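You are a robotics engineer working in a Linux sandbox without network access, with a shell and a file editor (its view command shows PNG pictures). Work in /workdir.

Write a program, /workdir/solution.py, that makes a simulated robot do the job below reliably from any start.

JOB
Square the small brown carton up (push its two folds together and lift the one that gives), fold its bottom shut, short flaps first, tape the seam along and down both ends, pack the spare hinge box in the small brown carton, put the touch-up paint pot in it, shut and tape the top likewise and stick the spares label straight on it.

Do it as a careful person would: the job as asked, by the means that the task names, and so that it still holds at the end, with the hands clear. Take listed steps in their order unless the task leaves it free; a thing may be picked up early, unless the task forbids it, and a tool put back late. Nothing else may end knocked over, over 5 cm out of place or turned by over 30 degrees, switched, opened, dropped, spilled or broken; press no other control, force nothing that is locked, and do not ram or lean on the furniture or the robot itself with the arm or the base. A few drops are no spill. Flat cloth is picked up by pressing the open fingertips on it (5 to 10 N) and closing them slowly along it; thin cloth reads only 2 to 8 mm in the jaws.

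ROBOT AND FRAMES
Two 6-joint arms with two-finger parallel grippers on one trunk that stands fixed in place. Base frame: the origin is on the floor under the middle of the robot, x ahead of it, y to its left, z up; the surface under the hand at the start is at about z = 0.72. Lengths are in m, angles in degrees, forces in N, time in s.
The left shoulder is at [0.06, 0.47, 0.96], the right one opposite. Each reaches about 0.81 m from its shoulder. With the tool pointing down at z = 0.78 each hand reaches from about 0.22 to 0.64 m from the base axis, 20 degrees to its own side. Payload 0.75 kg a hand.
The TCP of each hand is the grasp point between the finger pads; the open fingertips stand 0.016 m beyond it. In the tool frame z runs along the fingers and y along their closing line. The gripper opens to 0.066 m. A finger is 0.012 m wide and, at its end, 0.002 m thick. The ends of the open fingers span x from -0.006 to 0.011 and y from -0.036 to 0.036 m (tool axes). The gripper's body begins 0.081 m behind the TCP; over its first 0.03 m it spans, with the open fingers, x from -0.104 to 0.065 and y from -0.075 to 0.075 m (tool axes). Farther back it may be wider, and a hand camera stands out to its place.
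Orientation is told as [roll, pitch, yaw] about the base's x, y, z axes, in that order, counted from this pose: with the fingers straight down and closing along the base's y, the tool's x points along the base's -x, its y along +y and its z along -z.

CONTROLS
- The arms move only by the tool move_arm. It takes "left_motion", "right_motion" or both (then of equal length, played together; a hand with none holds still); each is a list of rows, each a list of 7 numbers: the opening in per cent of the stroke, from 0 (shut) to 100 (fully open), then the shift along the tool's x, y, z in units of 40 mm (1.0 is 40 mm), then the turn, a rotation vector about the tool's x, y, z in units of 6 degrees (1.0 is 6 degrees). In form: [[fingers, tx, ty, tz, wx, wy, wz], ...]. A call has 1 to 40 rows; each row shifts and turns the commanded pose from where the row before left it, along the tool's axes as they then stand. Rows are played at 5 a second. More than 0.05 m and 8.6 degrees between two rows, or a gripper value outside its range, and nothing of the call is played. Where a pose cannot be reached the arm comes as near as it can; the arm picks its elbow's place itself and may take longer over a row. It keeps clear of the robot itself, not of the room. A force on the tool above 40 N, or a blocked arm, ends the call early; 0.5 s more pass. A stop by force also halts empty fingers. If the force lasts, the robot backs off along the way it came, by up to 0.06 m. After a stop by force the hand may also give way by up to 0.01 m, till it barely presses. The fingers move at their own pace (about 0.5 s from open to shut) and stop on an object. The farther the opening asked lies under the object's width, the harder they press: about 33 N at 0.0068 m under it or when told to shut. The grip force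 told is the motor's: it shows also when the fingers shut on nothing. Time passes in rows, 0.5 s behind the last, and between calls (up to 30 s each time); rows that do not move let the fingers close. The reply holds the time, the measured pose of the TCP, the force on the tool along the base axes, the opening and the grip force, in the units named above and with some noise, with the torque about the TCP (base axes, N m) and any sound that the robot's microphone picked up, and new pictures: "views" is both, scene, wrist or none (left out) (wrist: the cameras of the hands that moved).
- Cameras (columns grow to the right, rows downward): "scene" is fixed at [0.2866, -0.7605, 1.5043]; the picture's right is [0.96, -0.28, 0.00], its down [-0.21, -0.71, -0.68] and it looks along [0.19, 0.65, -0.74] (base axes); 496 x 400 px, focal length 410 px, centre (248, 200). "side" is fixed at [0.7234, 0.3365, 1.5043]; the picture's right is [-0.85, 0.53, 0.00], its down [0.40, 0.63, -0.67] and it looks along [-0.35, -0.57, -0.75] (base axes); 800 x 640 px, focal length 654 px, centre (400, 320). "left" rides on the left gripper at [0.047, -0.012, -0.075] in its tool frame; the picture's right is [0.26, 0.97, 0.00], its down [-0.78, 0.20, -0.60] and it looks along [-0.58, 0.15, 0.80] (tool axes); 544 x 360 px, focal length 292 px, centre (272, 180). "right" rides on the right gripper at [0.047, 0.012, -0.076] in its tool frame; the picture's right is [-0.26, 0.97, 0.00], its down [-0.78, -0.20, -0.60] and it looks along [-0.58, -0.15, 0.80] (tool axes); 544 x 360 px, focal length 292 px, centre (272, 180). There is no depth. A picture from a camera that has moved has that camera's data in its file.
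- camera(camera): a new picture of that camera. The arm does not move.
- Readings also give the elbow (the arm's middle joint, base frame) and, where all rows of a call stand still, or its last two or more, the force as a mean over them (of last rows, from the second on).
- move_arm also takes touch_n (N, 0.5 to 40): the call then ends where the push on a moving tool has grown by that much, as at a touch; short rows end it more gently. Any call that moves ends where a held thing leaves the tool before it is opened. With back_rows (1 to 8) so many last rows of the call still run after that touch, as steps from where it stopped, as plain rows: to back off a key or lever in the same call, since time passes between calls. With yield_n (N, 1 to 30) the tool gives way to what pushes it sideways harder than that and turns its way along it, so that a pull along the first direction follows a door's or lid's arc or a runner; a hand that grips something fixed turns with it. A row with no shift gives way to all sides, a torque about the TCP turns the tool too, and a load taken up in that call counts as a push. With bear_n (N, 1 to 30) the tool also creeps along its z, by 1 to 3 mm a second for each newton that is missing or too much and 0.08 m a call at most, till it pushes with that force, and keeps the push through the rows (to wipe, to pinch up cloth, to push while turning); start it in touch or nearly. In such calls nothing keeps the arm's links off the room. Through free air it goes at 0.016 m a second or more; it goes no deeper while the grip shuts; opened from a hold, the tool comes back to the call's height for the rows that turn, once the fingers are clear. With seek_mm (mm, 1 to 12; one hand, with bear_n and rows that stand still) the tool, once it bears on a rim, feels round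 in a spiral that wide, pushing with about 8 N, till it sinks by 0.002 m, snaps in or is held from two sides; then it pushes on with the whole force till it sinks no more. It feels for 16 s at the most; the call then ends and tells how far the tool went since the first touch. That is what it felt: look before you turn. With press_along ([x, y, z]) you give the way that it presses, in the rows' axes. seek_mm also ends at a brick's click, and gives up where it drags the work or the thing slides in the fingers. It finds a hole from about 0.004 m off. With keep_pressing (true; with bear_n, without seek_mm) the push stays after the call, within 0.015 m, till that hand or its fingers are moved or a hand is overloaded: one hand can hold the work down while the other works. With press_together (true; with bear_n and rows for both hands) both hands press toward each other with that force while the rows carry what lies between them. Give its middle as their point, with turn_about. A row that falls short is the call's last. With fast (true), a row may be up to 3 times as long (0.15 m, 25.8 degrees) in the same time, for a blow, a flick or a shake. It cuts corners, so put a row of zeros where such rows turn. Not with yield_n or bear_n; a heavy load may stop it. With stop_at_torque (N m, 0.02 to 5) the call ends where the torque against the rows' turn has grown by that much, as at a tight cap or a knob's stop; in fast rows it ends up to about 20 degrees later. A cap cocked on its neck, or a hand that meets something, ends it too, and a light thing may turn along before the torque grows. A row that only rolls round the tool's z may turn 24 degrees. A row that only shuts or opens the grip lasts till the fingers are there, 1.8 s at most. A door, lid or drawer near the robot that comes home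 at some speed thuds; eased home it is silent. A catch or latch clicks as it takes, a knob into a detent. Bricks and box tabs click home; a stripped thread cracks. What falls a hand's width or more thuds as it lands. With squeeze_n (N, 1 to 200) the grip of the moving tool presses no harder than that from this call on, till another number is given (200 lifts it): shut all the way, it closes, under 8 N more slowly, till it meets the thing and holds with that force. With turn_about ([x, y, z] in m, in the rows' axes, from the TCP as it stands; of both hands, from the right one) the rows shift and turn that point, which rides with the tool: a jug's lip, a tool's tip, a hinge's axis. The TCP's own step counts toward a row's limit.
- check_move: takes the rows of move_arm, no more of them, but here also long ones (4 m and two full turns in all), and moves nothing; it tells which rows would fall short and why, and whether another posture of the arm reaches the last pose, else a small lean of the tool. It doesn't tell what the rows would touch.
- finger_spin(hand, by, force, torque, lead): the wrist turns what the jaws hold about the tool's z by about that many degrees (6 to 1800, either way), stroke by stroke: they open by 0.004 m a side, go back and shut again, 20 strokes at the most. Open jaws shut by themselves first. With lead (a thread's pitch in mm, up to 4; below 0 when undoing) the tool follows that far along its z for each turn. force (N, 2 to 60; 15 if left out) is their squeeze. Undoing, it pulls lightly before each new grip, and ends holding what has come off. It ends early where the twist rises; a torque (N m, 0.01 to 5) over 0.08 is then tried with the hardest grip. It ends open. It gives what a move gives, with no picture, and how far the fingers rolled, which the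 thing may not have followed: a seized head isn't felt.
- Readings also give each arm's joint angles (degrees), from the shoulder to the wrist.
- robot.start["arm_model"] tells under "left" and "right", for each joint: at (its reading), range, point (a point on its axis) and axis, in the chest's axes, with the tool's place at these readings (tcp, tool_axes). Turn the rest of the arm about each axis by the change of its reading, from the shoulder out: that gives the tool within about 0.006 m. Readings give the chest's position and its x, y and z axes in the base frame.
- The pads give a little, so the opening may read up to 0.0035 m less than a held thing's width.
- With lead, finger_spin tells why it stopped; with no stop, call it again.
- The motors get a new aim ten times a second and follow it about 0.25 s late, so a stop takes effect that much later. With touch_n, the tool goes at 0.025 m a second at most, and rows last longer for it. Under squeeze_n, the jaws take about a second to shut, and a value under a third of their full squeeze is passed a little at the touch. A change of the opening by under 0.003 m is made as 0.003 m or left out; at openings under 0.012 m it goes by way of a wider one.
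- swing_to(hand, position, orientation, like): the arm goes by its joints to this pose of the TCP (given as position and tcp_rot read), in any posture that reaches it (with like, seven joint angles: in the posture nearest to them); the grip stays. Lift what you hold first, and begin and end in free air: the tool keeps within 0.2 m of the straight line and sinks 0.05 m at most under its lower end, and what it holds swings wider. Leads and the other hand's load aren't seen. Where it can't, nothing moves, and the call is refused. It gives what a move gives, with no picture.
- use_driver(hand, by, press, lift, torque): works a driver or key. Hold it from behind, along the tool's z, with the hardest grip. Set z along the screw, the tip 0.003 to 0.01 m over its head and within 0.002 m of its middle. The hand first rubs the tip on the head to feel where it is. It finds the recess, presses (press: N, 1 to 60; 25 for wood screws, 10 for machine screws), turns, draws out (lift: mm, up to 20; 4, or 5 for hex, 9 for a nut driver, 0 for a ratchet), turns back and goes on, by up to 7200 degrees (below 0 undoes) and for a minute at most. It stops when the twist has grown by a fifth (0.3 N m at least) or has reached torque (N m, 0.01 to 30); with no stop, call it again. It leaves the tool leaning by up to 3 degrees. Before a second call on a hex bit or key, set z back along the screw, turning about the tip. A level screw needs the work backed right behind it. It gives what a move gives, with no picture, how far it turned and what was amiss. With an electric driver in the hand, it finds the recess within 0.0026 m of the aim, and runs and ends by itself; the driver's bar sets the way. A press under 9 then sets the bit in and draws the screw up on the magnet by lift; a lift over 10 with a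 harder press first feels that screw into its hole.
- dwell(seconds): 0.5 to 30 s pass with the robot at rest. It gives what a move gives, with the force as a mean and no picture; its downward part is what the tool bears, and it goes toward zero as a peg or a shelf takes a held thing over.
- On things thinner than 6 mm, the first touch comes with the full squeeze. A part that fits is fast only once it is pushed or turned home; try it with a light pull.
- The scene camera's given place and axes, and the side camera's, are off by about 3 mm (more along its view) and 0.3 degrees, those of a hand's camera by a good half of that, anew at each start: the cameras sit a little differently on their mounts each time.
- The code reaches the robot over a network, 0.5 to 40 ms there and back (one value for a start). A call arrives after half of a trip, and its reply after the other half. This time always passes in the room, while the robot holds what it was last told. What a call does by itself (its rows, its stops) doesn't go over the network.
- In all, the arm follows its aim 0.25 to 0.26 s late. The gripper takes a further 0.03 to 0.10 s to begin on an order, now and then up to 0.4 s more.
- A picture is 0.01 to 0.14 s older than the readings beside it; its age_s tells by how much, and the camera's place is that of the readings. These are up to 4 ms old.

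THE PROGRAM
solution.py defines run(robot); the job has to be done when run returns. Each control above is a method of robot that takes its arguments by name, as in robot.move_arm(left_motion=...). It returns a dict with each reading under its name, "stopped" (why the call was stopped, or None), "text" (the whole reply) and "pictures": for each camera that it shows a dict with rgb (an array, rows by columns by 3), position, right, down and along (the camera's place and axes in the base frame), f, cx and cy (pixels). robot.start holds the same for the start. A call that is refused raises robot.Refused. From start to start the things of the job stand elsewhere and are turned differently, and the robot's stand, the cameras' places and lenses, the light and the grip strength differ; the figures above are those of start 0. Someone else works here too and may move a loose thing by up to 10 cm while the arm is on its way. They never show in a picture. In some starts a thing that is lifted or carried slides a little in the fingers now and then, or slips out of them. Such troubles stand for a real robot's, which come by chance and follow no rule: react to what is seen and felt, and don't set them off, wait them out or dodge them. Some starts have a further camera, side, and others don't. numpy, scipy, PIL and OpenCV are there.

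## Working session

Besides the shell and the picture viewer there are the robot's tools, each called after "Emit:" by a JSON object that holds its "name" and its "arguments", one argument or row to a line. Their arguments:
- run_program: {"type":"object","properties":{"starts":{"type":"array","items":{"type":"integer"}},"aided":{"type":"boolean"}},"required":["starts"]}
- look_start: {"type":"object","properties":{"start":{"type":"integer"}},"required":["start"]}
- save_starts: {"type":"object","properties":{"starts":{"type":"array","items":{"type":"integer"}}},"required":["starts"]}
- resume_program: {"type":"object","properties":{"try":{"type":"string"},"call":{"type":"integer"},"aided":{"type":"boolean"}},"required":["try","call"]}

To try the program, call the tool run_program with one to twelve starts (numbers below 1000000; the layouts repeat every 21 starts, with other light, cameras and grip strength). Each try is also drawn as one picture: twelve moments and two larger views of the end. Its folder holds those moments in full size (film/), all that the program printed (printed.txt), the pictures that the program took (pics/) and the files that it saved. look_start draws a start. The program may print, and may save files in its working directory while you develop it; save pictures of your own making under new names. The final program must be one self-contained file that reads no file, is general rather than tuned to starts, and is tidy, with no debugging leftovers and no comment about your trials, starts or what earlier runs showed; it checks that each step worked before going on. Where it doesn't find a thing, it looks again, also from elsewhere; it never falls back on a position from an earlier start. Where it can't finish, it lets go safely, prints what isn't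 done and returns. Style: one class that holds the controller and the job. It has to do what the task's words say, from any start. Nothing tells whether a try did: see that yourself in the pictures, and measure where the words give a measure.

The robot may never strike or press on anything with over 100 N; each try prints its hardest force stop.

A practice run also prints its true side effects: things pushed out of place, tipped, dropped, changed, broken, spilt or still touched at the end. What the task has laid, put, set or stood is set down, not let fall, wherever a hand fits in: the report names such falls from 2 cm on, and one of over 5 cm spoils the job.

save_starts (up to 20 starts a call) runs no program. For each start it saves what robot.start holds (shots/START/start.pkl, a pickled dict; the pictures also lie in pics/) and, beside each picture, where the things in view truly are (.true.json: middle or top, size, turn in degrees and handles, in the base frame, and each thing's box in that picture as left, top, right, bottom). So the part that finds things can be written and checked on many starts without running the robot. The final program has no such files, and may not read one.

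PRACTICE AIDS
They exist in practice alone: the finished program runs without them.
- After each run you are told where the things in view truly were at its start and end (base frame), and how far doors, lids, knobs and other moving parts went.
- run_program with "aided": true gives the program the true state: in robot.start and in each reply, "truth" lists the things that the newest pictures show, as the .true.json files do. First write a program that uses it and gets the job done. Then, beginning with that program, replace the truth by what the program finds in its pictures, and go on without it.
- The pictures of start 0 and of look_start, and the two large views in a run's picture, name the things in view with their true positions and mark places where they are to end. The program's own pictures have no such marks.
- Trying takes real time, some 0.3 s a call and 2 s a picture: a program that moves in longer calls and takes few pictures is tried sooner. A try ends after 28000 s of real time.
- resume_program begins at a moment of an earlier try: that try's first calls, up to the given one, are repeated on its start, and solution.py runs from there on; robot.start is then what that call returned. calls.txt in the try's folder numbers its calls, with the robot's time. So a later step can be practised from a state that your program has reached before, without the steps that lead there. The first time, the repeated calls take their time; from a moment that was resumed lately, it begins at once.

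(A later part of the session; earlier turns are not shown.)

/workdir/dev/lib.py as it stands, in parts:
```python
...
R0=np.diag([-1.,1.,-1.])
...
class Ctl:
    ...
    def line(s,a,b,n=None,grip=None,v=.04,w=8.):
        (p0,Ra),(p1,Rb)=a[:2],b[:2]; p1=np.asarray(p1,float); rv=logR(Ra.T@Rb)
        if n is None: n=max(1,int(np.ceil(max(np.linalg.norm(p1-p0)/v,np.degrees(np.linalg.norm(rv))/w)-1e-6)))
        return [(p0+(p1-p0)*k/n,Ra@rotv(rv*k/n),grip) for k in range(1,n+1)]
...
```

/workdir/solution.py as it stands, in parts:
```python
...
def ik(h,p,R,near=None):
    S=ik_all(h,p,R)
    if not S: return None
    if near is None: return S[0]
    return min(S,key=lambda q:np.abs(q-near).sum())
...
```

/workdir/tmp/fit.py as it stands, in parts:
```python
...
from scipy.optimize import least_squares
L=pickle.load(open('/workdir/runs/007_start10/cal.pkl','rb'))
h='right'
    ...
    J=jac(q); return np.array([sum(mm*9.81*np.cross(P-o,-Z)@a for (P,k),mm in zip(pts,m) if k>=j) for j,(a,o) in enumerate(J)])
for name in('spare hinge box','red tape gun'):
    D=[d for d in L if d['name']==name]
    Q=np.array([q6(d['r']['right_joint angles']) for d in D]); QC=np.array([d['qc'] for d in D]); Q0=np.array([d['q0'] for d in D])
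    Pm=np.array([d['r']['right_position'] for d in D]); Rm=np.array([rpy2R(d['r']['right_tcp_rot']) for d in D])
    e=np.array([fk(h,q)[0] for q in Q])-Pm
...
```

View /workdir/tmp/m.png

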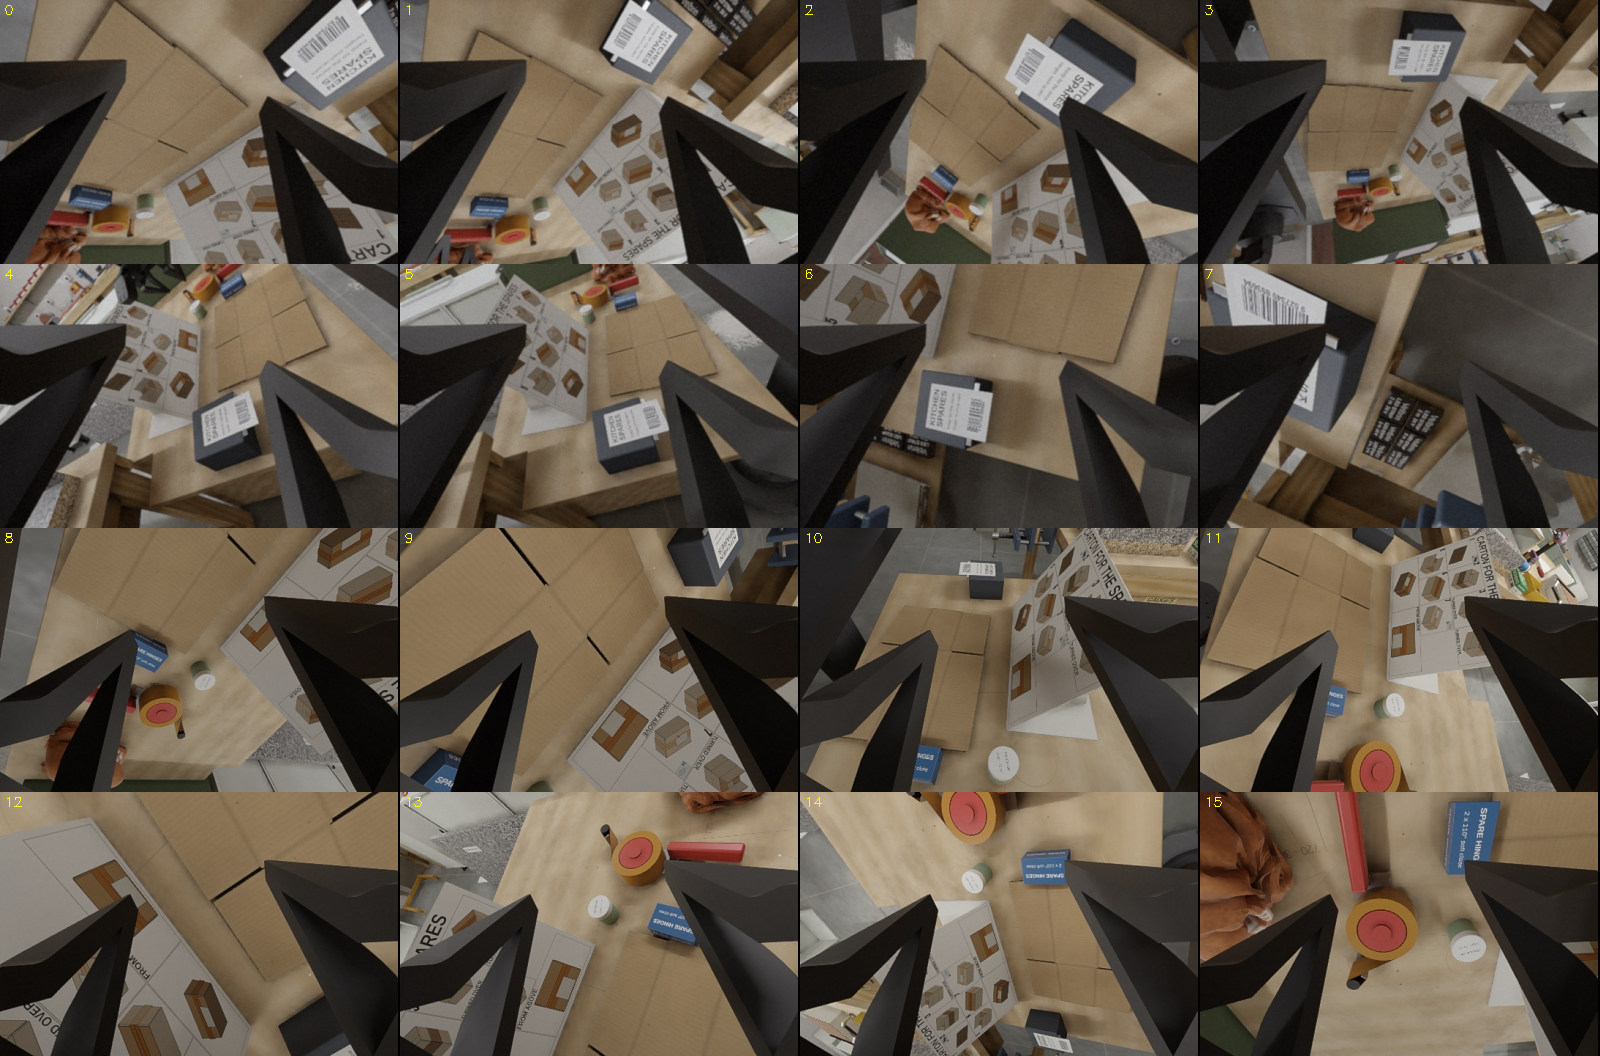

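```bash
cd /workdir; mkdir -p src; cat > src/a_geom.py <<'E'
"""Make up, pack, tape and label the small brown carton with two arms."""
import itertools

import cv2
import numpy as np
from scipy import ndimage
from scipy.optimize import least_squares
from scipy.spatial.transform import Rotation

HANDS = ('left', 'right')
X, Y, Z = np.eye(3)
TABLE = 0.72


# ---------------------------------------------------------------- geometry

def vec(*a):
    return np.array(a, float)


def norm(v):
    return float(np.linalg.norm(v))


def unit(v):
    v = np.asarray(v, float)
    return v / np.linalg.norm(v)


def cosd(a):
    return np.cos(np.radians(a))


def sind(a):
    return np.sin(np.radians(a))


def wrap(a, period=360.0):
    return (a + period / 2) % period - period / 2


def heading(v):
    return float(np.degrees(np.arctan2(v[1], v[0])))


def rotvec(v):
    """Rotation matrix of a rotation vector in radians."""
    return cv2.Rodrigues(np.asarray(v, float))[0]


def rot(axis, degrees):
    return rotvec(axis * (np.radians(degrees) / norm(axis)))


def log_rot(R):
    return Rotation.from_matrix(R).as_rotvec()


def angle_between(Ra, Rb):
    return float(np.degrees(np.arccos(np.clip((np.sum(Ra * Rb) - 1) / 2, -1, 1))))


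def frame(z, x=None, y=None):
    """Axes with the given z, and x or y as near to the given direction as can be."""
    z = unit(z)
    if y is None:
        x = unit(np.asarray(x, float) - z * np.dot(x, z))
        return np.column_stack([x, np.cross(z, x), z])
    y = unit(np.asarray(y, float) - z * np.dot(y, z))
    return np.column_stack([np.cross(y, z), y, z])


# -------------------------------------------------------------------- arms

DOWN = np.diag([-1.0, 1.0, -1.0])
SHOULDER = {'left': vec(0.06, 0.47, 0.96), 'right': vec(0.06, -0.47, 0.96)}
JOINT_SIGN = {'left': vec(-1, 1, 1, -1, 1, -1), 'right': vec(1, 1, 1, 1, 1, 1)}
JOINT_LOW = vec(-175, -104, 2, -175, -105, -175)
JOINT_HIGH = vec(175, 70, 178, 175, 126, 175)
UPPER_ARM = vec(0.0595, 0, 0.3)
FOREARM = 0.3
WRIST_TO_TCP = 0.1998
TIP = 0.016
CAMERA_MOUNT = {
    'left': (vec(0.0468, -0.0124, -0.0753), frame([-0.577, 0.153, 0.802], x=[0.256, 0.967, 0])),
    'right': (vec(0.0468, 0.0124, -0.0757), frame([-0.577, -0.153, 0.802], x=[-0.256, 0.967, 0])),
}


def links(hand, q):
    """TCP, tool axes, elbow and wrist at the joint angles q."""
    q = np.asarray(q, float) * JOINT_SIGN[hand]
    R = rot(Z, q[0]) @ rot(Y, q[1])
    elbow = SHOULDER[hand] + R @ UPPER_ARM
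    R = R @ rot(Y, q[2])
    wrist = elbow + R[:, 2] * FOREARM
    R = R @ rot(Z, q[3]) @ rot(Y, q[4]) @ rot(Z, q[5])
    return wrist + R[:, 2] * WRIST_TO_TCP, R, elbow, wrist


def fk(hand, q):
    return links(hand, q)[:2]


def ik_all(hand, p, R):
    """Both wrist postures for a pose (elbow up); none where it is out of reach."""
    w = p - R[:, 2] * WRIST_TO_TCP - SHOULDER[hand]
    upper = norm(UPPER_ARM)
    lean = np.degrees(np.arctan2(UPPER_ARM[0], UPPER_ARM[2]))
    c = (w @ w - upper ** 2 - FOREARM ** 2) / (2 * upper * FOREARM)
    if abs(c) > 1:
        return []
    bend = np.degrees(np.arccos(c))
    q1, q3 = heading(w), bend + lean
    q2 = np.degrees(np.arctan2(np.hypot(w[0], w[1]), w[2])
                    - np.arctan2(FOREARM * sind(bend), upper + FOREARM * cosd(bend))) - lean
    M = (rot(Z, q1) @ rot(Y, q2 + q3)).T @ R
    q5 = np.degrees(np.arccos(np.clip(M[2, 2], -1, 1)))
    q4, q6 = heading(M[:, 2]), heading([-M[2, 0], M[2, 1]])
    return [vec(q1, q2, q3, q4, q5, q6) * JOINT_SIGN[hand],
            vec(q1, q2, q3, wrap(q4 + 180), -q5, wrap(q6 + 180)) * JOINT_SIGN[hand]]


def joint_margin(q):
    return min((q - JOINT_LOW).min(), (JOINT_HIGH - q).min())


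E
cat > src/b_cam.py <<'E'
# ----------------------------------------------------------------- cameras

# Where the open fingers lie in the right hand's picture, in units of the focal length from its centre.
FINGER_SHADOWS = [[(-0.3, -0.19), (-0.26, -0.06), (-0.4, 0.9), (-1.3, 0.9), (-1.3, 0.3)],
                  [(0.27, -0.36), (1.3, -0.3), (1.3, 0.9), (0.85, 0.9), (0.27, -0.2)]]


def project(view, points):
    """Pixel coordinates (pixel centres at whole numbers) of base-frame points."""
    d = (np.asarray(points, float) - view['p']) @ view['R']
    return d[..., :2] / np.maximum(d[..., 2:], 1e-3) * view['f'] + view['c']


def rays(view, pixels):
    d = (np.asarray(pixels, float) - view['c']) / view['f']
    return np.concatenate([d, np.ones_like(d[..., :1])], -1) @ view['R'].T


def on_level(view, pixels, z):
    """Where the rays through these pixels meet the height z."""
    d = rays(view, pixels)
    return view['p'] + d * (z - view['p'][2]) / np.minimum(d[..., 2:], -1e-3)


def make_view(name, picture, q=None):
    """A picture with its camera's data, the joint readings and the mask of what the fingers leave free."""
    rgb = np.ascontiguousarray(picture['rgb'])
    view = dict(name=name, rgb=rgb, q=q, f=picture['f'], c=vec(picture['cx'], picture['cy']) - 0.5,
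                p0=np.array(picture['position'], float), R0=frame(picture['along'], x=picture['right']),
                free=np.ones(rgb.shape[:2], np.uint8))
    view['p'], view['R'] = view['p0'], view['R0']
    if name in HANDS:
        mirror = vec(1 if name == 'right' else -1, 1)
        for shadow in FINGER_SHADOWS:
            cv2.fillPoly(view['free'], [np.int32(np.array(shadow) * mirror * view['f'] + view['c'])], 0)
    return view


def camera_pose(view, error):
    """A camera's true pose, given its mounting error and, for a hand's camera, the arm's joint offsets."""
    p, R = view['p0'], view['R0']
    if view['q'] is not None:
        p_read, R_read = fk(view['name'], view['q'])
        p_true, R_true = fk(view['name'], view['q'] + error[6:])
        turn = R_true @ R_read.T
        p, R = p_true + turn @ (p - p_read), turn @ R
    return p + R @ error[:3] * 1e-3, R @ rotvec(np.radians(error[3:6]))


def features(view):
    if 'features' not in view:
        grey = cv2.cvtColor(view['rgb'], cv2.COLOR_RGB2GRAY)
        grey = cv2.createCLAHE(2.0, (4, 4)).apply(cv2.GaussianBlur(grey, (0, 0), 0.6))
        sift = cv2.SIFT_create(1500, contrastThreshold=0.02, enable_precise_upscale=True)
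        points, descriptors = sift.detectAndCompute(grey, view['free'])
        if descriptors is None:
            points, descriptors = [], np.zeros((0, 128), np.float32)
        view['features'] = (np.array([k.pt for k in points]).reshape(-1, 2),
                            np.sqrt(descriptors / (descriptors.sum(1, keepdims=True) + 1e-6)))
    return view['features']


def epipolar_error(a, b, da, db):
    """How far, in pixels, rays da from view a and db from view b miss each other."""
    base = b['p'] - a['p']
    na, nb = np.cross(base, da), np.cross(base, db)
    spread = (np.sum((na @ b['R'][:, :2]) ** 2, -1) / b['f'] ** 2
              + np.sum((nb @ a['R'][:, :2]) ** 2, -1) / a['f'] ** 2)
    return np.sum(na * db, -1) / np.sqrt(spread + 1e-18)


def match(a, b, gate):
    """Pixel pairs that look alike in two views and lie within gate pixels of each other's epipolar line."""
    (pa, fa), (pb, fb) = features(a), features(b)
    if min(len(pa), len(pb)) < 3:
        return pa[:0], pb[:0]
    distance = np.sqrt(np.maximum(2 - 2 * fa @ fb.T, 0))
    best = distance.argmin(1)
    two = np.partition(distance, 1, axis=1)[:, :2]
    keep = (distance.argmin(0)[best] == np.arange(len(pa))) & (two[:, 0] < 0.85 * two[:, 1]) & (two[:, 0] < 0.5)
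    pa, pb = pa[keep], pb[best[keep]]
    keep = np.abs(epipolar_error(a, b, rays(a, pa), rays(b, pb))) < gate
    return pa[keep], pb[keep]


def triangulate(a, b, pa, pb):
    da, db = rays(a, pa), rays(b, pb)
    n = np.cross(da, db)
    base, area = b['p'] - a['p'], np.sum(n * n, -1) + 1e-12
    ta, tb = np.sum(np.cross(base, db) * n, -1) / area, np.sum(np.cross(base, da) * n, -1) / area
    return (a['p'] + da * ta[:, None] + b['p'] + db * tb[:, None]) / 2, np.minimum(ta, tb)


E
cat > tmp/cal1.py <<'E'
import pickle,sys,time
exec(open('/workdir/src/a_geom.py').read()); exec(open('/workdir/src/b_cam.py').read())
np.set_printoptions(precision=2,suppress=True,linewidth=200)
L,T=pickle.load(open(f'/workdir/runs/{sys.argv[1]}/survey.pkl','rb'))
for h in HANDS:
    M=[(p['pose'][1].T@(p['position']-p['pose'][0]),p['pose'][1].T@p['along'],p['pose'][1].T@p['right'],p['f']) for p in L if p['name']==h]
    print(h,*[np.round(np.mean([m[k] for m in M],0)*1000,1) for k in range(4)])
Vs=[make_view(p['name'],p,p.get('q')) for p in L if p['name']!='side']
t=time.time()
pairs=[(a,b,*match(a,b,50)) for a,b in itertools.combinations(Vs,2)]
pairs=[p for p in pairs if len(p[2])>=6]
print('match',time.time()-t,len(pairs),sum(len(p[2]) for p in pairs))
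SIG=np.r_[[1.7]*3,[.17]*3,[2.5]*6,[1.7]*3,[.17]*3,[2.5]*6,3,3,6,.3,.3,.3]
SL={'left':slice(0,12),'right':slice(12,24),'scene':slice(24,30)}
def res(x):
    for v in Vs: v['p'],v['R']=camera_pose(v,x[SL[v['name']]])
    return np.concatenate([epipolar_error(a,b,rays(a,pa),rays(b,pb)) for a,b,pa,pb in pairs])
x=np.zeros(30)
for s in (20,10,6,4,2.5,1.5,1,1,.7,.7):
    r=res(x); J=np.array([(res(x+e*1e-3)-r)/1e-3 for e in np.eye(30)]).T
    dx=np.zeros(30)
    for it in range(8):
        rr=r+J@dx; w=1/(1+(rr/s)**2)**2/max(s,1.5)**2
        H=J.T@(J*w[:,None])+np.diag(1/SIG**2)
        dx=-np.linalg.solve(H,J.T@(w*r)+x/SIG**2)
    x+=dx
r=res(x); print('t',time.time()-t,'inl',(abs(r)<1.5).sum(),len(r),'rms',r[abs(r)<1.5].std())
sd=np.sqrt(np.diag(np.linalg.inv(H)))
for k,s in SL.items(): print(k,x[s],'\n     sd',sd[s])
P=np.concatenate([triangulate(a,b,pa,pb)[0][abs(epipolar_error(a,b,rays(a,pa),rays(b,pb)))<1] for a,b,pa,pb in pairs])
lab=np.array(T['spares label']['centre']); m=(np.linalg.norm(P[:,:2]-lab[:2],axis=1)<.05)&(abs(P[:,2]-.795)<.02); print('label z',m.sum(),np.percentile(P[m,2],[25,50,75])*1000)
m=(abs(P[:,2]-.725)<.02); print('table',m.sum(),np.histogram(P[m,2],np.arange(.705,.746,.002))[0])
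pickle.dump((Vs,T),open(f'/workdir/tmp/views_{sys.argv[1]}.pkl','wb'))
E
python3 tmp/cal1.py 008_start10;python3 tmp/cal1.py 008_start16
```

```text
left [ 47.  -12.6 -75.6] [-576.   152.8  803. ] [256.6 966.5   0.2] 291500.0
right [ 46.5  12.8 -74.7] [-576.  -152.6  803.1] [-256.9  966.5   -0.6] 291500.0
match 1.8897907733917236 130 4345
t 5.754961967468262 inl 2513 4345 rms 0.5139835968387875
left [-1.15 -0.4   0.7   0.06 -0.12 -0.06  0.21  0.12 -0.33 -0.35  0.55 -2.84] 
     sd [0.31 0.31 0.61 0.04 0.11 0.14 0.05 0.09 0.09 0.02 0.04 0.18]
right [ 1.5  -0.44  0.9   0.03 -0.1  -0.12  1.36  0.05 -0.07 -4.11  0.54 -4.45] 
     sd [0.36 0.49 0.71 0.05 0.11 0.14 0.1  0.1  0.08 0.02 0.05 0.18]
scene [-0.73 -1.43 -2.83  0.02 -0.08  0.23] 
     sd [2.07 2.1  1.78 0.11 0.11 0.13]
label z 129 [795.27 796.04 797.76]
table 864 [12 11 13 25 33 47 47 43 55 45 52 32 56 58 94 66 62 45 36 32]
left [ 47.3 -12.5 -75.8] [-577.2  152.6  802.2] [255.3 966.8  -0.2] 291500.0
right [ 47.   11.9 -75.4] [-577.1 -152.6  802.3] [-255.6  966.8   -0.1] 291500.0
match 1.8324048519134521 126 4805
t 5.699553728103638 inl 2872 4805 rms 0.5106242587841023
left [ 1.36  1.99  0.94 -0.02 -0.02 -0.03  0.35 -0.11  0.46  0.49 -1.3  -1.13] 
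     sd [0.3  0.34 0.69 0.04 0.11 0.14 0.05 0.08 0.07 0.02 0.04 0.18]
right [-0.03 -0.08 -1.77  0.11  0.09  0.05  0.08 -0.32  0.51 -1.31  1.42 -3.35] 
     sd [0.37 0.45 0.69 0.05 0.11 0.14 0.09 0.1  0.08 0.02 0.05 0.18]
scene [-2.09  0.54  0.38 -0.05 -0.32  0.2 ] 
     sd [2.54 2.51 2.32 0.17 0.16 0.2 ]
label z 369 [794.33 795.05 795.62]
table 587 [  7   5   9  11  14  19  22  18  21  20  22  28  64 112  53  30  42  27  32  31]
```

```bash
cd /workdir; cat > tmp/fit2.py <<'E'
import pickle
exec(open('/workdir/src/a_geom.py').read())
np.set_printoptions(precision=2,suppress=True,linewidth=200)
L=pickle.load(open('/workdir/runs/007_start10/cal.pkl','rb')); h='right'
rp=lambda r:Rotation.from_euler('xyz',r,degrees=True).as_matrix()@DOWN
Q=np.array([np.delete(d['r']['right_joint angles'],2) for d in L]); C=np.array([d['T']['centre'] for d in L]); G=np.array(['gun' in d['name'] for d in L])
Pm=np.array([d['r']['right_position'] for d in L]); Rm=np.array([rp(d['r']['right_tcp_rot']) for d in L])
S=np.sign(np.array([d['qc']-d['q0'] for d in L])); E=Q-np.array([d['qc'] for d in L])
off=vec(1.36,.05,-.07,-4.11,.54,-4.45)
rows=[];rhs=[];names=None
for q,c,g,pm,s,e in zip(Q,C,G,Pm,S,E):
    p,R,el,w=links(h,q+off); p=p+pm-fk(h,q)[0]; qq=q+off
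    R1=rot(Z,qq[0]); R2=R1@rot(Y,qq[1]); R3=R2@rot(Y,qq[2]); R4=R3@rot(Z,qq[3]); R5=R4@rot(Y,qq[4])
    ax=[(Z,SHOULDER[h]),(R1@Y,SHOULDER[h]),(R1@Y,el),(R3@Z,w),(R4@Y,w),(R@Z,w)]
    ms=[((SHOULDER[h]+el)/2,1,.8),((el+w)/2,3,.8),(w+R[:,2]*.085-R[:,0]*.01,5,.9),(c,5,.55 if g else .15)]
    tau=[sum(m*9.81*np.cross(P-o,-Z)@a for P,k,m in ms if k>=j) for j,(a,o) in enumerate(ax)]
    J=[np.cross(a,c-o)*17.45 for a,o in ax]
    F={}
    for k in range(3): F[f'gb{k}']=R[:,k]*(not g); F[f'gg{k}']=R[:,k]*g
    for j in range(5):
        F[f'off{j+1}']=J[j]; F[f'flex{j+1}']=J[j]*tau[j]; F[f'bl{j+1}']=J[j]*np.tanh(tau[j]/.05); F[f'dir{j+1}']=J[j]*s[j]
        F[f'sin{j+1}']=J[j]*sind(q[j]); F[f'cos{j+1}']=J[j]*cosd(q[j]); F[f'sinn{j+1}']=J[j]*sind(2*q[j]); F[f'coss{j+1}']=J[j]*cosd(2*q[j]); F[f'lin{j+1}']=J[j]*q[j]/100
    F['flex6']=J[5]*tau[5];F['bl6']=J[5]*np.tanh(tau[5]/.05);F['sin6']=J[5]*sind(q[5]);F['cos6']=J[5]*cosd(q[5])
    for n,Rk,o in(('B',np.eye(3),SHOULDER[h]),('1',R1,SHOULDER[h]),('2',R2,el),('3',R3,w),('4',R4,w),('5',R5,w)):
        for k in range(3): F[f't{n}{"xyz"[k]}']=Rk[:,k]; F[f'r{n}{"xyz"[k]}']=np.cross(Rk[:,k],c-o)*17.45
    names=list(F); rows.append(np.array([F[n] for n in names]).T); rhs.append((c-p)*1000)
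A=np.concatenate(rows); b=np.concatenate(rhs)
def fit(sel):
    i=[names.index(n) for n in sel]; x=np.linalg.lstsq(A[:,i],b,rcond=None)[0]; return x,(A[:,i]@x-b).reshape(-1,3)
sel=[n for n in names if n[0]=='g']; x,r=fit(sel); print('BA offsets only',r.mean(0),r.std(0))
sel+=[n for n in names if n[:3]=='off']; print(fit(sel)[1].std())
for k in range(10):
    n=min((n for n in names if n not in sel),key=lambda n:fit(sel+[n])[1].std()); sel.append(n); x,r=fit(sel); print(n,round(x[-1],2),round(r.std(),3))
print(dict(zip(sel,x.round(2).tolist())))
for grp in(['sin','cos'],['sinn','coss'],['lin'],['flex'],['t','r']):
    s2=sel[:11]+[n for n in names if n.rstrip('0123456xyzB') in grp]; print(grp,len(s2),fit(s2)[1].std().round(3))
E
python3 tmp/fit2.py
```

```text
BA offsets only [-1.2  -2.91  0.15] [0.91 0.96 1.07]
1.143590719062646
tBy 4.1 0.666
rBx -0.23 0.573
tBx 1.63 0.445
t2x -2.85 0.429
sinn3 -0.07 0.417
t3z -1.36 0.392
tBz 0.81 0.385
flex3 0.02 0.38
r2z -0.06 0.377
sinn5 -0.06 0.374
{'gb0': 2.29, 'gg0': -48.83, 'gb1': -0.22, 'gg1': 17.0, 'gb2': 4.59, 'gg2': 36.5, 'off1': -0.05, 'off2': 1.08, 'off3': -1.26, 'off4': 0.07, 'off5': 0.07, 'tBy': 3.66, 'rBx': -0.27, 'tBx': 1.75, 't2x': -4.16, 'sinn3': -0.16, 't3z': -1.65, 'tBz': 0.77, 'flex3': 0.02, 'r2z': -0.07, 'sinn5': -0.06}
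['sin', 'cos'] 23 0.874
['sinn', 'coss'] 21 0.9
['lin'] 16 0.918
['flex'] 11 1.144
['t', 'r'] 47 0.403
```

```bash
cd /workdir
cat > tmp/fit3.py <<'E'
import pickle
exec(open('/workdir/src/a_geom.py').read())
np.set_printoptions(precision=2,suppress=True,linewidth=200)
L=pickle.load(open('/workdir/runs/007_start10/cal.pkl','rb')); h='right'
Q=np.array([np.delete(d['r']['right_joint angles'],2) for d in L]); C=np.array([d['T']['centre'] for d in L]); G=np.array(['gun' in d['name'] for d in L])
D=np.array([d['qc']-d['q0'] for d in L]); E=Q-np.array([d['qc'] for d in L]); S=np.sign(D)
TA=[];TL=[]
for q,c,g in zip(Q,C,G):
    p,R,el,w=links(h,q); R1=rot(Z,q[0]); R3=R1@rot(Y,q[1]+q[2]); R4=R3@rot(Z,q[3])
    ax=[(Z,SHOULDER[h]),(R1@Y,SHOULDER[h]),(R1@Y,el),(R3@Z,w),(R4@Y,w),(R[:,2],w)]
    ms=[((SHOULDER[h]+el)/2,1,.8),((el+w)/2,3,.8),(w+R[:,2]*.085-R[:,0]*.01,5,.9)]
    TA.append([sum(m*9.81*np.cross(P-o,-Z)@a for P,k,m in ms if k>=j) for j,(a,o) in enumerate(ax)])
    TL.append([(.55 if g else .15)*9.81*np.cross(c-o,-Z)@a for a,o in ax])
TA=np.array(TA);TL=np.array(TL)
for j in range(6):
    m=abs(D[:,j])>2.5
    A=np.c_[np.ones(len(Q)),S[:,j],S[:,j]*abs(TA+TL)[:,j],TA[:,j],TL[:,j]*G,TL[:,j]*~G]
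    x=np.linalg.lstsq(A[m],E[m,j],rcond=None)[0]; r=(E[:,j]-A@x)
    print(j+1,'1,s,s|t|,ta,tlg,tlb',x,'res',r[m].std().round(2),'raw',E[m,j].std().round(2),'small',r[~m].std().round(2))
import matplotlib
E
python3 tmp/fit3.py; python3 - <<'E'
import pickle,numpy as np
np.set_printoptions(precision=2,suppress=True,linewidth=200)
L=pickle.load(open('/workdir/runs/007_start10/cal.pkl','rb'))
for d in L[20:38]: print(d['qc']-d['q0'],np.delete(d['r']['right_joint angles'],2)-d['qc'])
E
```

```text
1 1,s,s|t|,ta,tlg,tlb [ 0.15 -0.02  0.    0.    0.    0.  ] res 0.29 raw 0.29 small 0.31
2 1,s,s|t|,ta,tlg,tlb [-1.25 -0.2  -0.08  0.12  0.52  1.3 ] res 0.27 raw 0.85 small 0.61
3 1,s,s|t|,ta,tlg,tlb [-1.49 -0.25 -0.06  0.67 -0.43 -2.  ] res 0.58 raw 0.8 small 0.68
4 1,s,s|t|,ta,tlg,tlb [ 0.09 -0.38 -0.01  0.69  0.49 -2.11] res 0.45 raw 0.73 small 0.44
5 1,s,s|t|,ta,tlg,tlb [ 0.14 -0.18 -0.14 -1.62  1.21  5.25] res 0.26 raw 0.4 small 0.31
6 1,s,s|t|,ta,tlg,tlb [ 0.07 -0.16 -1.15  3.22  6.97 13.35] res 0.47 raw 0.83 small 0.44
[-2.5  -1.34  0.38  0.86 -0.01 -1.59] [-0.17  1.02  0.13  0.16 -0.21  0.24]
[ 23.33  -1.68  16.87 -44.41  -9.15   8.47] [ 0.2   1.3  -0.04  0.78  0.24 -0.23]
[  6.02 -10.    -5.04  44.7   11.91  11.9 ] [ 0.28  1.2   0.99 -0.42 -0.17 -0.12]
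[-3.31  0.84 -3.4  -6.47 -5.04 -4.79] [0.19 0.36 1.39 0.55 0.17 0.37]
[ 15.32  13.25 -16.11  12.69 -24.26 -35.91] [ 0.47 -0.19  0.6  -0.64  0.74  0.28]
[  1.11  -0.84   2.06 -28.68  22.29 -31.1 ] [-0.04  0.85 -1.06  0.34  0.45 -0.32]
[ 3.18  0.99 -2.55 -0.87 -0.73  2.78] [ 0.38 -0.14  0.79  0.21  0.18 -0.3 ]
[-2.27 -0.14 -0.86  1.71 -3.   -8.39] [ 0.15 -0.    0.55 -0.4   0.47  0.29]
[ -1.17   5.58  -5.8   48.74  -7.52 -28.03] [ 0.62  0.32 -0.25 -1.04  0.89  0.32]
[-0.25 -1.36 -1.6   6.71  5.54  3.07] [ 0.57  1.58 -0.75 -0.85  0.65 -0.15]
[-11.06   8.45 -14.16 -17.79   3.34 -13.84] [ 0.13 -0.37  0.61  0.14  0.21  0.29]
[ 10.41  -7.67   0.67 -23.93  -8.69   4.67] [0.42 1.39 0.73 0.07 0.   0.22]
[ 1.57  1.34  2.29 -3.43  1.52  6.36] [ 0.35 -0.05  0.85  0.1  -0.62  0.46]
[ 3.04  2.42 -3.02 -1.85 -0.52  8.23] [ 0.61 -0.07  0.96 -0.24  0.1  -0.17]
[ 2.08  2.58  2.8  -5.47  3.5   3.68] [ 0.32 -0.65  0.66  0.22 -0.5   0.15]
[ -0.06  -3.45   9.34 -17.07   8.55  32.  ] [ 0.38  2.31 -1.08 -0.01 -0.05 -0.65]
[3.26 2.41 1.61 2.63 2.64 1.57] [ 0.22  0.19 -0.59 -0.54  0.02 -0.22]
[-1.05  0.25 -0.99  5.49  4.98  2.77] [ 0.47  0.24  0.2  -0.64  0.04 -0.19]Traceback (most recent call last):
  File "/workdir/tmp/fit3.py", line 20, in <module>
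    import matplotlib
ModuleNotFoundError: No module named 'matplotlib'
```

```bash
cd /workdir; cat runs/005_start10/calls.txt | tr '\n' ';'
python3 - <<'E'
import re
s=open('/workdir/src/a_geom.py').read()
a=s.index('def links('); b=s.index('def fk(')
s=s[:a]+'''def links(hand, q, error=None):
    """TCP, tool axes, elbow and wrist at the joint readings q.

    error: joint offsets (degrees), shift (mm) and tilt (degrees) of the arm's foot, link lengths (mm).
    """
    shoulder, upper, forearm, R = SHOULDER[hand], UPPER_ARM, FOREARM, np.eye(3)
    if error is not None:
        q = q + error[:6]
        shoulder = shoulder + error[6:9] * 1e-3
        R = rotvec(np.radians([error[9], error[10], 0]))
        upper, forearm = upper + vec(error[11], 0, error[12]) * 1e-3, forearm + error[13] * 1e-3
    q = np.asarray(q, float) * JOINT_SIGN[hand]
    R = R @ rot(Z, q[0]) @ rot(Y, q[1])
    elbow = shoulder + R @ upper
    R = R @ rot(Y, q[2])
    wrist = elbow + R[:, 2] * forearm
    R = R @ rot(Z, q[3]) @ rot(Y, q[4]) @ rot(Z, q[5])
    return wrist + R[:, 2] * WRIST_TO_TCP, R, elbow, wrist


'''+s[b:]
s=s.replace('''def fk(hand, q):
    return links(hand, q)[:2]
''','''def fk(hand, q, error=None):
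    return links(hand, q, error)[:2]


def corrected(hand, q, error, p, R):
    """The true pose of something on the tool that the motors read as (p, R)."""
    (p_read, R_read), (p_true, R_true) = fk(hand, q), fk(hand, q, error)
    turn = R_true @ R_read.T
    return p_true + turn @ (p - p_read), turn @ R
''')
s=s.replace('''def joint_margin(q):''','''def ik(hand, p, R, near, error):
    """The joint readings, in the posture nearest to near, that truly bring the tool to a pose; or None."""
    aim_p, aim_R, q = p, R, near + error[:6]
    for _ in range(3):
        choices = ik_all(hand, aim_p, aim_R)
        if not choices:
            return None
        q = min(choices, key=lambda c: np.abs(c - q).sum())
        got_p, got_R = fk(hand, q - error[:6], error)
        aim_p, aim_R = aim_p + p - got_p, R @ got_R.T @ aim_R
    return q - error[:6]


def joint_margin(q):''')
open('/workdir/src/a_geom.py','w').write(s)
s=open('/workdir/src/b_cam.py').read()
s=s.replace('''        p_read, R_read = fk(view['name'], view['q'])
        p_true, R_true = fk(view['name'], view['q'] + error[6:])
        turn = R_true @ R_read.T
        p, R = p_true + turn @ (p - p_read), turn @ R
''','''        p, R = corrected(view['name'], view['q'], error[6:], p, R)
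''').replace("the arm's joint offsets","the arm's errors")
open('/workdir/src/b_cam.py','w').write(s)
E
cat > src/m_ctl.py <<'E'
# ------------------------------------------------------------ the controller

# Spread of the unknowns: camera mount (mm, degrees), then the arm's errors as links() takes them.
ARM_SPREAD = vec(*[1.7] * 3, *[0.17] * 3, 1.2, 0.6, 0.8, 3, 2, 3, 3, 3, 2, 0.25, 0.25, 1.5, 1.5, 1.5)
ERROR_SPREAD = {'left': ARM_SPREAD, 'right': ARM_SPREAD, 'scene': vec(3, 3, 6, 0.3, 0.3, 0.3)}
# The joints come to rest this far from their aim: always the same way (sag), and against their motion.
SAG = {'left': vec(0, 0.45, 0.15, 0, 0.1, 0), 'right': vec(0, 0.45, 0.15, 0, 0.1, 0)}
FRICTION = vec(0.03, 0.65, 0.5, 0.35, 0.22, 0.18)
SURVEY = {
    'left': [(63, 16, 94, -14, 58, 2), (64, 10, 81, -21, 83, -8), (22, 40, 45, 23, 110, -53),
             (29, -16, 104, 4, 72, -68), (-4, 1, 122, 79, 85, 6), (-2, 22, 83, 75, 94, 41),
             (53, 2, 106, 4, 30, 128), (52, 12, 98, 0, 72, 40)],
    'right': [(43, -15, 108, -2, 70, 91), (31, -16, 138, 48, 33, 27), (-25, 27, 75, 72, 105, 56),
              (-49, -15, 124, 61, 102, 10), (31, 47, 40, -5, 109, -29), (54, -3, 114, -55, 94, -40),
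              (-17, -33, 121, 2, 68, -97), (0, -8, 112, 0, 78, -5)],
}
OPEN, SHUT = 100.0, 0.0


class Job:
    """Controller and job. Poses are true poses (p, R) in the base frame; the arms' errors are calibrated out."""

    def __init__(self, robot):
        self.robot = robot
        self.reply = robot.start
        self.error = {name: np.zeros(len(spread)) for name, spread in ERROR_SPREAD.items()}
        self.grip = {hand: OPEN for hand in HANDS}
        self.command, self.goal, self.trim, self.way = {}, {}, {}, {}
        for hand in HANDS:
            self.start_from_reading(hand)

    # ----- readings

    def call(self, control, **arguments):
        reply = getattr(self.robot, control)(**arguments)
        if 'left_position' in reply:
            self.reply = reply
        return reply

    def joints(self, hand):
        return np.delete(np.array(self.reply[hand + '_joint angles'], float), 2)

    def read_pose(self, hand):
        turn = Rotation.from_euler('xyz', self.reply[hand + '_tcp_rot'], degrees=True).as_matrix()
        return np.array(self.reply[hand + '_position'], float), turn @ DOWN

    def pose(self, hand):
        """Where the tool truly is."""
        return corrected(hand, self.joints(hand), self.error[hand][6:], *self.read_pose(hand))

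    def aim(self, hand):
        """Where the tool was last sent."""
        return fk(hand, self.goal[hand], self.error[hand][6:])

    def opening(self, hand):
        return self.reply[hand + '_opening']

    def force(self, hand):
        return np.array(self.reply[hand + '_wrist_force'], float)

    def start_from_reading(self, hand):
        self.command[hand] = self.read_pose(hand)
        self.goal[hand] = self.joints(hand)
        self.trim[hand] = np.zeros(6)
        self.way[hand] = np.zeros(6)

    # ----- motion

    def solve(self, hand, pose, near=None):
        q = ik(hand, pose[0], pose[1], self.goal[hand] if near is None else near, self.error[hand][6:])
        if q is None or joint_margin(q) < 1:
            raise RuntimeError(f'the {hand} hand cannot reach {np.round(pose[0], 3)}')
        return q

    def posture(self, hand, pose):
        """Joint readings for a pose, in the wrist posture that is near and leaves room to move."""
        choices = [ik(hand, *pose[:2], q, self.error[hand][6:]) for q in ik_all(hand, *pose[:2])]
        choices = [q for q in choices if q is not None and joint_margin(q) >= 1]
        if not choices:
            raise RuntimeError(f'the {hand} hand cannot reach {np.round(pose[0], 3)}')
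        return min(choices, key=lambda q: np.abs(q - self.goal[hand]).max() / 4 + np.abs(q[[3, 5]]).max())

    @staticmethod
    def steps(a, b, speed):
        """How many rows the way from pose a to pose b takes; at speed 1 a row is 30 mm or 6.5 degrees."""
        return max(1, int(np.ceil(max(norm(b[0] - a[0]) / 0.03, angle_between(a[1], b[1]) / 6.5) / speed - 1e-3)))

    def by_joints(self, hand, q_from, q_to, speed=1.0):
        poses = [fk(hand, q_from + (q_to - q_from) * k / 8) for k in range(9)]
        pace = max(max(norm(b[0] - a[0]) / 0.03, angle_between(a[1], b[1]) / 6.5) for a, b in zip(poses, poses[1:]))
        n = max(1, int(np.ceil(max(pace * 8, np.abs(q_to - q_from).max() / 10) / speed)))
        return [q_from + (q_to - q_from) * k / n for k in range(1, n + 1)]

    def by_lines(self, ways, speed=1.0):
        """Joint rows along straight lines through the poses of ways {hand: poses}, the hands in step."""
        rows = {hand: [] for hand in ways}
        at = {hand: self.aim(hand) for hand in ways}
        for leg in range(max(len(poses) for poses in ways.values())):
            to = {hand: poses[min(leg, len(poses) - 1)] for hand, poses in ways.items()}
            n = max(self.steps(at[hand], to[hand], speed) for hand in ways)
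            for hand in ways:
                (p0, R0), (p1, R1) = at[hand][:2], to[hand][:2]
                turn = log_rot(R0.T @ R1)
                for k in range(1, n + 1):
                    last = rows[hand][-1] if rows[hand] else self.goal[hand]
                    q = self.solve(hand, (p0 + (p1 - p0) * k / n, R0 @ rotvec(turn * k / n)), last)
                    if np.abs(q - last).max() > 75:
                        raise RuntimeError(f'the {hand} wrist would flip over at {np.round(p1, 3)}')
                    rows[hand].append(q)
            at = to
        return rows

    def play(self, rows, grip=None, rest=0, **options):
        """Plays joint rows {hand: [q]}, aiming ahead of sag and friction. Tells whether they all ran."""
        self.grip.update(grip or {})
        count = max(len(qs) for qs in rows.values()) + rest
        motions, states = {}, {}
        for hand, qs in rows.items():
            (p0, R0), q0, way = self.command[hand], self.goal[hand], self.way[hand]
            motions[hand], states[hand] = [], []
            for q in list(qs) + [qs[-1] if len(qs) else q0] * (count - len(qs)):
                way = np.clip(way + (q - q0) / 0.3, -1, 1)
                p, R = fk(hand, q - SAG[hand] + FRICTION * way + self.trim[hand]) if len(qs) else (p0, R0)
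                shift, turn = R0.T @ (p - p0), np.degrees(log_rot(R0.T @ R))
                shift, turn = shift * min(1, 0.049 / (norm(shift) + 1e-9)), turn * min(1, 8.5 / (norm(turn) + 1e-9))
                motions[hand].append([self.grip[hand], *(shift / 0.04).tolist(), *(turn / 6).tolist()])
                p0, R0, q0 = p0 + R0 @ shift, R0 @ rotvec(np.radians(turn)), q
                states[hand].append(((p0, R0), q0, way))
        for first in range(0, count, 40):
            last = min(first + 40, count) - 1
            for hand in rows:
                self.command[hand], self.goal[hand], self.way[hand] = states[hand][last]
            reply = self.call('move_arm', **{hand + '_motion': motions[hand][first:last + 1] for hand in rows},
                              **options)
            if reply['stopped']:
                for hand in rows:
                    self.start_from_reading(hand)
                return False
        return True

    def move(self, speed=1.0, left=None, right=None, **options):
        """Moves one hand or both along straight lines; each is given a pose or a list of poses."""
        ways = {hand: way if isinstance(way, list) else [way]
                for hand, way in zip(HANDS, (left, right)) if way is not None}
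        return self.play(self.by_lines(ways, speed), **options)

    def shift(self, hand, step, speed=1.0, **options):
        p, R = self.aim(hand)
        return self.move(speed, **{hand: (p + step, R)}, **options)

    def swing(self, left=None, right=None, speed=1.0, **options):
        """Moves one hand or both by their joints, in free air, to a pose or to joint readings."""
        rows = {}
        for hand, to in zip(HANDS, (left, right)):
            if to is not None:
                self.trim[hand] = np.zeros(6)
                q = self.posture(hand, to) if len(to) == 2 else np.array(to, float)
                rows[hand] = self.by_joints(hand, self.goal[hand], q, speed)
        return self.play(rows, **options)

    def settle(self, *hands, within=0.0015):
        """Makes up for what the soft joints lag behind their goal. For use in free air."""
        for _ in range(3):
            off = [hand for hand in hands if norm(self.pose(hand)[0] - self.aim(hand)[0]) > within
                   or angle_between(self.pose(hand)[1], self.aim(hand)[1]) > 1.0]
            if not off:
                break
            for hand in off:
                lag = np.clip(self.goal[hand] - self.joints(hand), -2, 2)
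                lag[np.abs(lag) < 0.08] = 0
                self.trim[hand] = np.clip(self.trim[hand] + 0.9 * lag, -2, 2)
                self.way[hand] = np.clip(self.way[hand] + lag / 0.3, -1, 1)
            self.play({hand: [self.goal[hand]] for hand in off}, rest=1)

    def fingers(self, left=None, right=None, **options):
        grip = {hand: value for hand, value in zip(HANDS, (left, right)) if value is not None}
        self.play({hand: [] for hand in grip}, grip=grip, rest=3, **options)

    # ----- cameras

    def placed(self, view):
        view['p'], view['R'] = camera_pose(view, self.error[view['name']])
        return view

    def look(self, name):
        picture = self.call('camera', camera=name)['pictures'][name]
        return self.placed(make_view(name, picture, self.joints(name) if name in HANDS else None))

    def survey(self):
        """Pictures of the table from many postures of both arms."""
        views = []
        for k, (left, right) in enumerate(zip(SURVEY['left'], SURVEY['right'])):
            self.swing(left, right, speed=1.2, rest=2)
            views += [self.look(hand) for hand in HANDS]
            if k == 3:
                views.append(self.look('scene'))
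        return views

    def calibrate(self, views, extra=None):
        """Finds the errors of the arms and cameras that make the pictures agree with each other.

        extra() may give further residuals, in units of their spread, that depend on the views' poses.
        """
        names = list(ERROR_SPREAD)
        spread = np.concatenate([ERROR_SPREAD[name] for name in names])
        cuts = np.cumsum([len(ERROR_SPREAD[name]) for name in names])[:-1]
        pairs = [(a, b, *match(a, b, 6 if extra else 50)) for a, b in itertools.combinations(views, 2)]
        pairs = [pair for pair in pairs if len(pair[2]) >= 6]

        def residuals(x):
            self.error = dict(zip(names, np.split(x, cuts)))
            for view in views:
                self.placed(view)
            misses = [epipolar_error(a, b, rays(a, pa), rays(b, pb)) for a, b, pa, pb in pairs]
            return np.concatenate(misses + [extra() if extra else []])

        x = np.concatenate([self.error[name] for name in names])
        for scale in (1, 1) if extra else (20, 10, 5, 2.5, 1.5, 1, 1):
            r = residuals(x)
            jacobian = np.array([(residuals(x + e * 1e-3) - r) / 1e-3 for e in np.eye(len(x))]).T
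            step = np.zeros(len(x))
            for _ in range(8):
                weight = 1 / (1 + ((r + jacobian @ step) / scale) ** 2) ** 2 / max(scale, 1.5) ** 2
                step = -np.linalg.solve(jacobian.T @ (jacobian * weight[:, None]) + np.diag(spread ** -2.0),
                                        jacobian.T @ (weight * r) + x / spread ** 2)
            x = x + step
        return int(np.sum(np.abs(residuals(x)) < 1.5))

E
cat > dev/dev.py <<'E'

import pickle, base64, traceback, copy
np.set_printoptions(precision=3,suppress=True,linewidth=200)
class Dev(Job):
    def __init__(s,robot):
        s.T={}; s.n=0; s.states={}
        Job.__init__(s,robot)
        if STATE: s.__dict__.update(pickle.loads(base64.b64decode(STATE)))
        s.truth(robot.start)
    def truth(s,r):
        for t in r.get('truth') or []: s.T[t['name'].replace('small brown carton','C')]=t
    def snap(s): s.states[s.n]=pickle.dumps({k:v for k,v in s.__dict__.items() if k not in('robot','reply','states','views')})
    def call(s,control,**kw):
        r=Job.call(s,control,**kw); s.n+=1; s.truth(r)
        if r['stopped']: print(f'#{s.n} STOP',r['stopped'][:90])
        for l in r['text'].split('\n'):
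            if l.split(':')[0] not in KNOWN and not l.startswith(('left_','right_','stopped')) and 'joints allow' not in l: print(f'#{s.n} TEXT',l[:200])
        s.snap(); return r
    def play(s,*a,**k):
        ok=Job.play(s,*a,**k); s.snap(); return ok
    def rep(s,h,tag=''):
        p,R=s.pose(h); pc,Rc=s.aim(h)
        print(f"#{s.n} {tag} {h[0]} p{p} e{((p-pc)*1000).round(0)} F{s.force(h).round()} q{s.joints(h).round(0)} o{s.opening(h)}")
    def state(s,tag=''):
        T=s.T; g=lambda k:(lambda v:'-' if v is None else str(round(v)))(T.get(k,{}).get('now'))
        c=T.get('C',{})
        print(f"#{s.n} {tag} C{c.get('centre')} yaw {c.get('yaw')} tilt {c.get('tilt')} wall {g('C left wall')} botLRFB",*[g(f'C {a} bottom flap') for a in('left','right','front','back')],'top',*[g(f'C {a} top flap') for a in('left','right','front','back')])
    def pic(s,*names):
        for n in names: s.call('camera',camera=n)
    def cal(s):
        s.views=s.survey(); n=s.calibrate(s.views); print('cal',n,*[s.error[h][6:].round(1) for h in HANDS]); s.snap()
KNOWN={'time_s','chest position','chest axes','taken'}
def run(robot):
    c=Dev(robot)
    try: experiment(c)
    except Exception: print(traceback.format_exc()[-700:])
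    pickle.dump(c.states,open('states.pkl','wb'))
E
cat > mk.py <<'E'
#!/usr/bin/env python3
"""mk.py exp1.py [exp2.py ...] [@try:call]  -> solution.py (dev build)"""
import sys,glob,pickle,base64
src=''.join(open(f).read() for f in sorted(glob.glob('/workdir/src/[a-y]_*.py')))
state=None; files=[]
for a in sys.argv[1:]:
    if a[0]=='@':
        t,n=a[1:].split(':'); d=glob.glob(f'/workdir/runs/{t}*')[0]
        state=base64.b64encode(pickle.load(open(d+'/states.pkl','rb'))[int(n)]).decode(); print(d)
    else: files.append(a)
out=src+f'\nSTATE={state!r}\n'+open('/workdir/dev/dev.py').read()+''.join(open(f).read() for f in files)
compile(out,'solution.py','exec'); open('/workdir/solution.py','w').write(out)
E
chmod +x mk.py
cat > dev/gun.py <<'E'
ROLLER=vec(.141,-.05,0); GRASP=vec(-.062,-.018,-.002); GAM=30
GT=frame([sind(GAM),0,-cosd(GAM)],y=[0,1,0])
def gunR(travel,beta):
    t=unit(travel); u=-t*cosd(beta)-Z*sind(beta); v=-t*sind(beta)+Z*cosd(beta)
    return np.column_stack([u,v,np.cross(u,v)])
def gun_tool(roller,Rg): return roller+Rg@(GRASP-ROLLER),Rg@GT
def gstate(c,tag=''):
    g=c.T['red tape gun']; ce=vec(*g['centre']); hd=vec(*g['handles'][0])
    p,R=c.pose('right'); Rg=R@GT.T; o=p-Rg@GRASP
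    print(f"#{c.n} {tag} gun ce{(Rg.T@(ce-o)*1000).round()} he{(Rg.T@(hd-o-Rg@vec(-.094,-.017,0))*1000).round()} roller{o+Rg@ROLLER} low {g['foot_top_z'][0]} F{c.force('right').round()} T{c.reply['right_torque']}")
def pick_gun(c):
    g=c.T['red tape gun']; o=vec(*g['centre']); Rg=rot(Z,g['yaw'])
    p=o+Rg@GRASP; R=Rg@GT
    c.swing(right=(p+vec(0,0,.10),R),grip={'right':80}); c.move(.6,right=(p,R)); c.settle('right'); c.rep('right')
    c.fingers(right=SHUT); gstate(c)
    c.shift('right',Z*.15,.6); c.rep('right'); gstate(c)
E
cat > dev/e3.py <<'E'
def experiment(c):
    c.cal(); c.swing(left=(vec(.3,.25,1.),DOWN))
    pick_gun(c)
    t=unit([-.5,.87,0]); s=vec(.52,-.26,.734+.012)
    Rg=gunR(t,45)
    c.swing(right=gun_tool(s+vec(0,0,.10),Rg)); c.rep('right'); gstate(c)
    c.move(right=gun_tool(s+vec(0,0,.015),Rg)); c.settle('right'); gstate(c); c.pic('side','scene')
    for dz in(.005,0,-.005,-.01):
        c.move(.2,right=gun_tool(s+vec(0,0,dz),Rg)); gstate(c,dz)
    for d in(.03,.06,.10,.14):
        c.move(.3,right=gun_tool(s+t*d+vec(0,0,-.01),Rg)); gstate(c,d); c.state()
    c.pic('side','scene','right')
    print(list(c.T))
E
./mk.py dev/gun.py dev/e3.py
```

```text
1 3.2 s move_arm;2 4.5 s move_arm;3 6.0 s move_arm;4 7.2 s move_arm;5 7.2 s camera;6 7.2 s camera;7 8.7 s move_arm;8 10.2 s move_arm;9 11.7 s move_arm;10 13.3 s move_arm;11 13.3 s camera;12 15.0 s move_arm;13 15.0 s camera;14 16.2 s move_arm;15 17.3 s move_arm;16 18.4 s move_arm;17 19.5 s move_arm;18 19.5 s camera;19 20.9 s move_arm;20 22.0 s move_arm;21 23.1 s move_arm;22 24.2 s move_arm;23 25.1 s move_arm;24 30.6 s dwell;25 30.7 s camera;
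```

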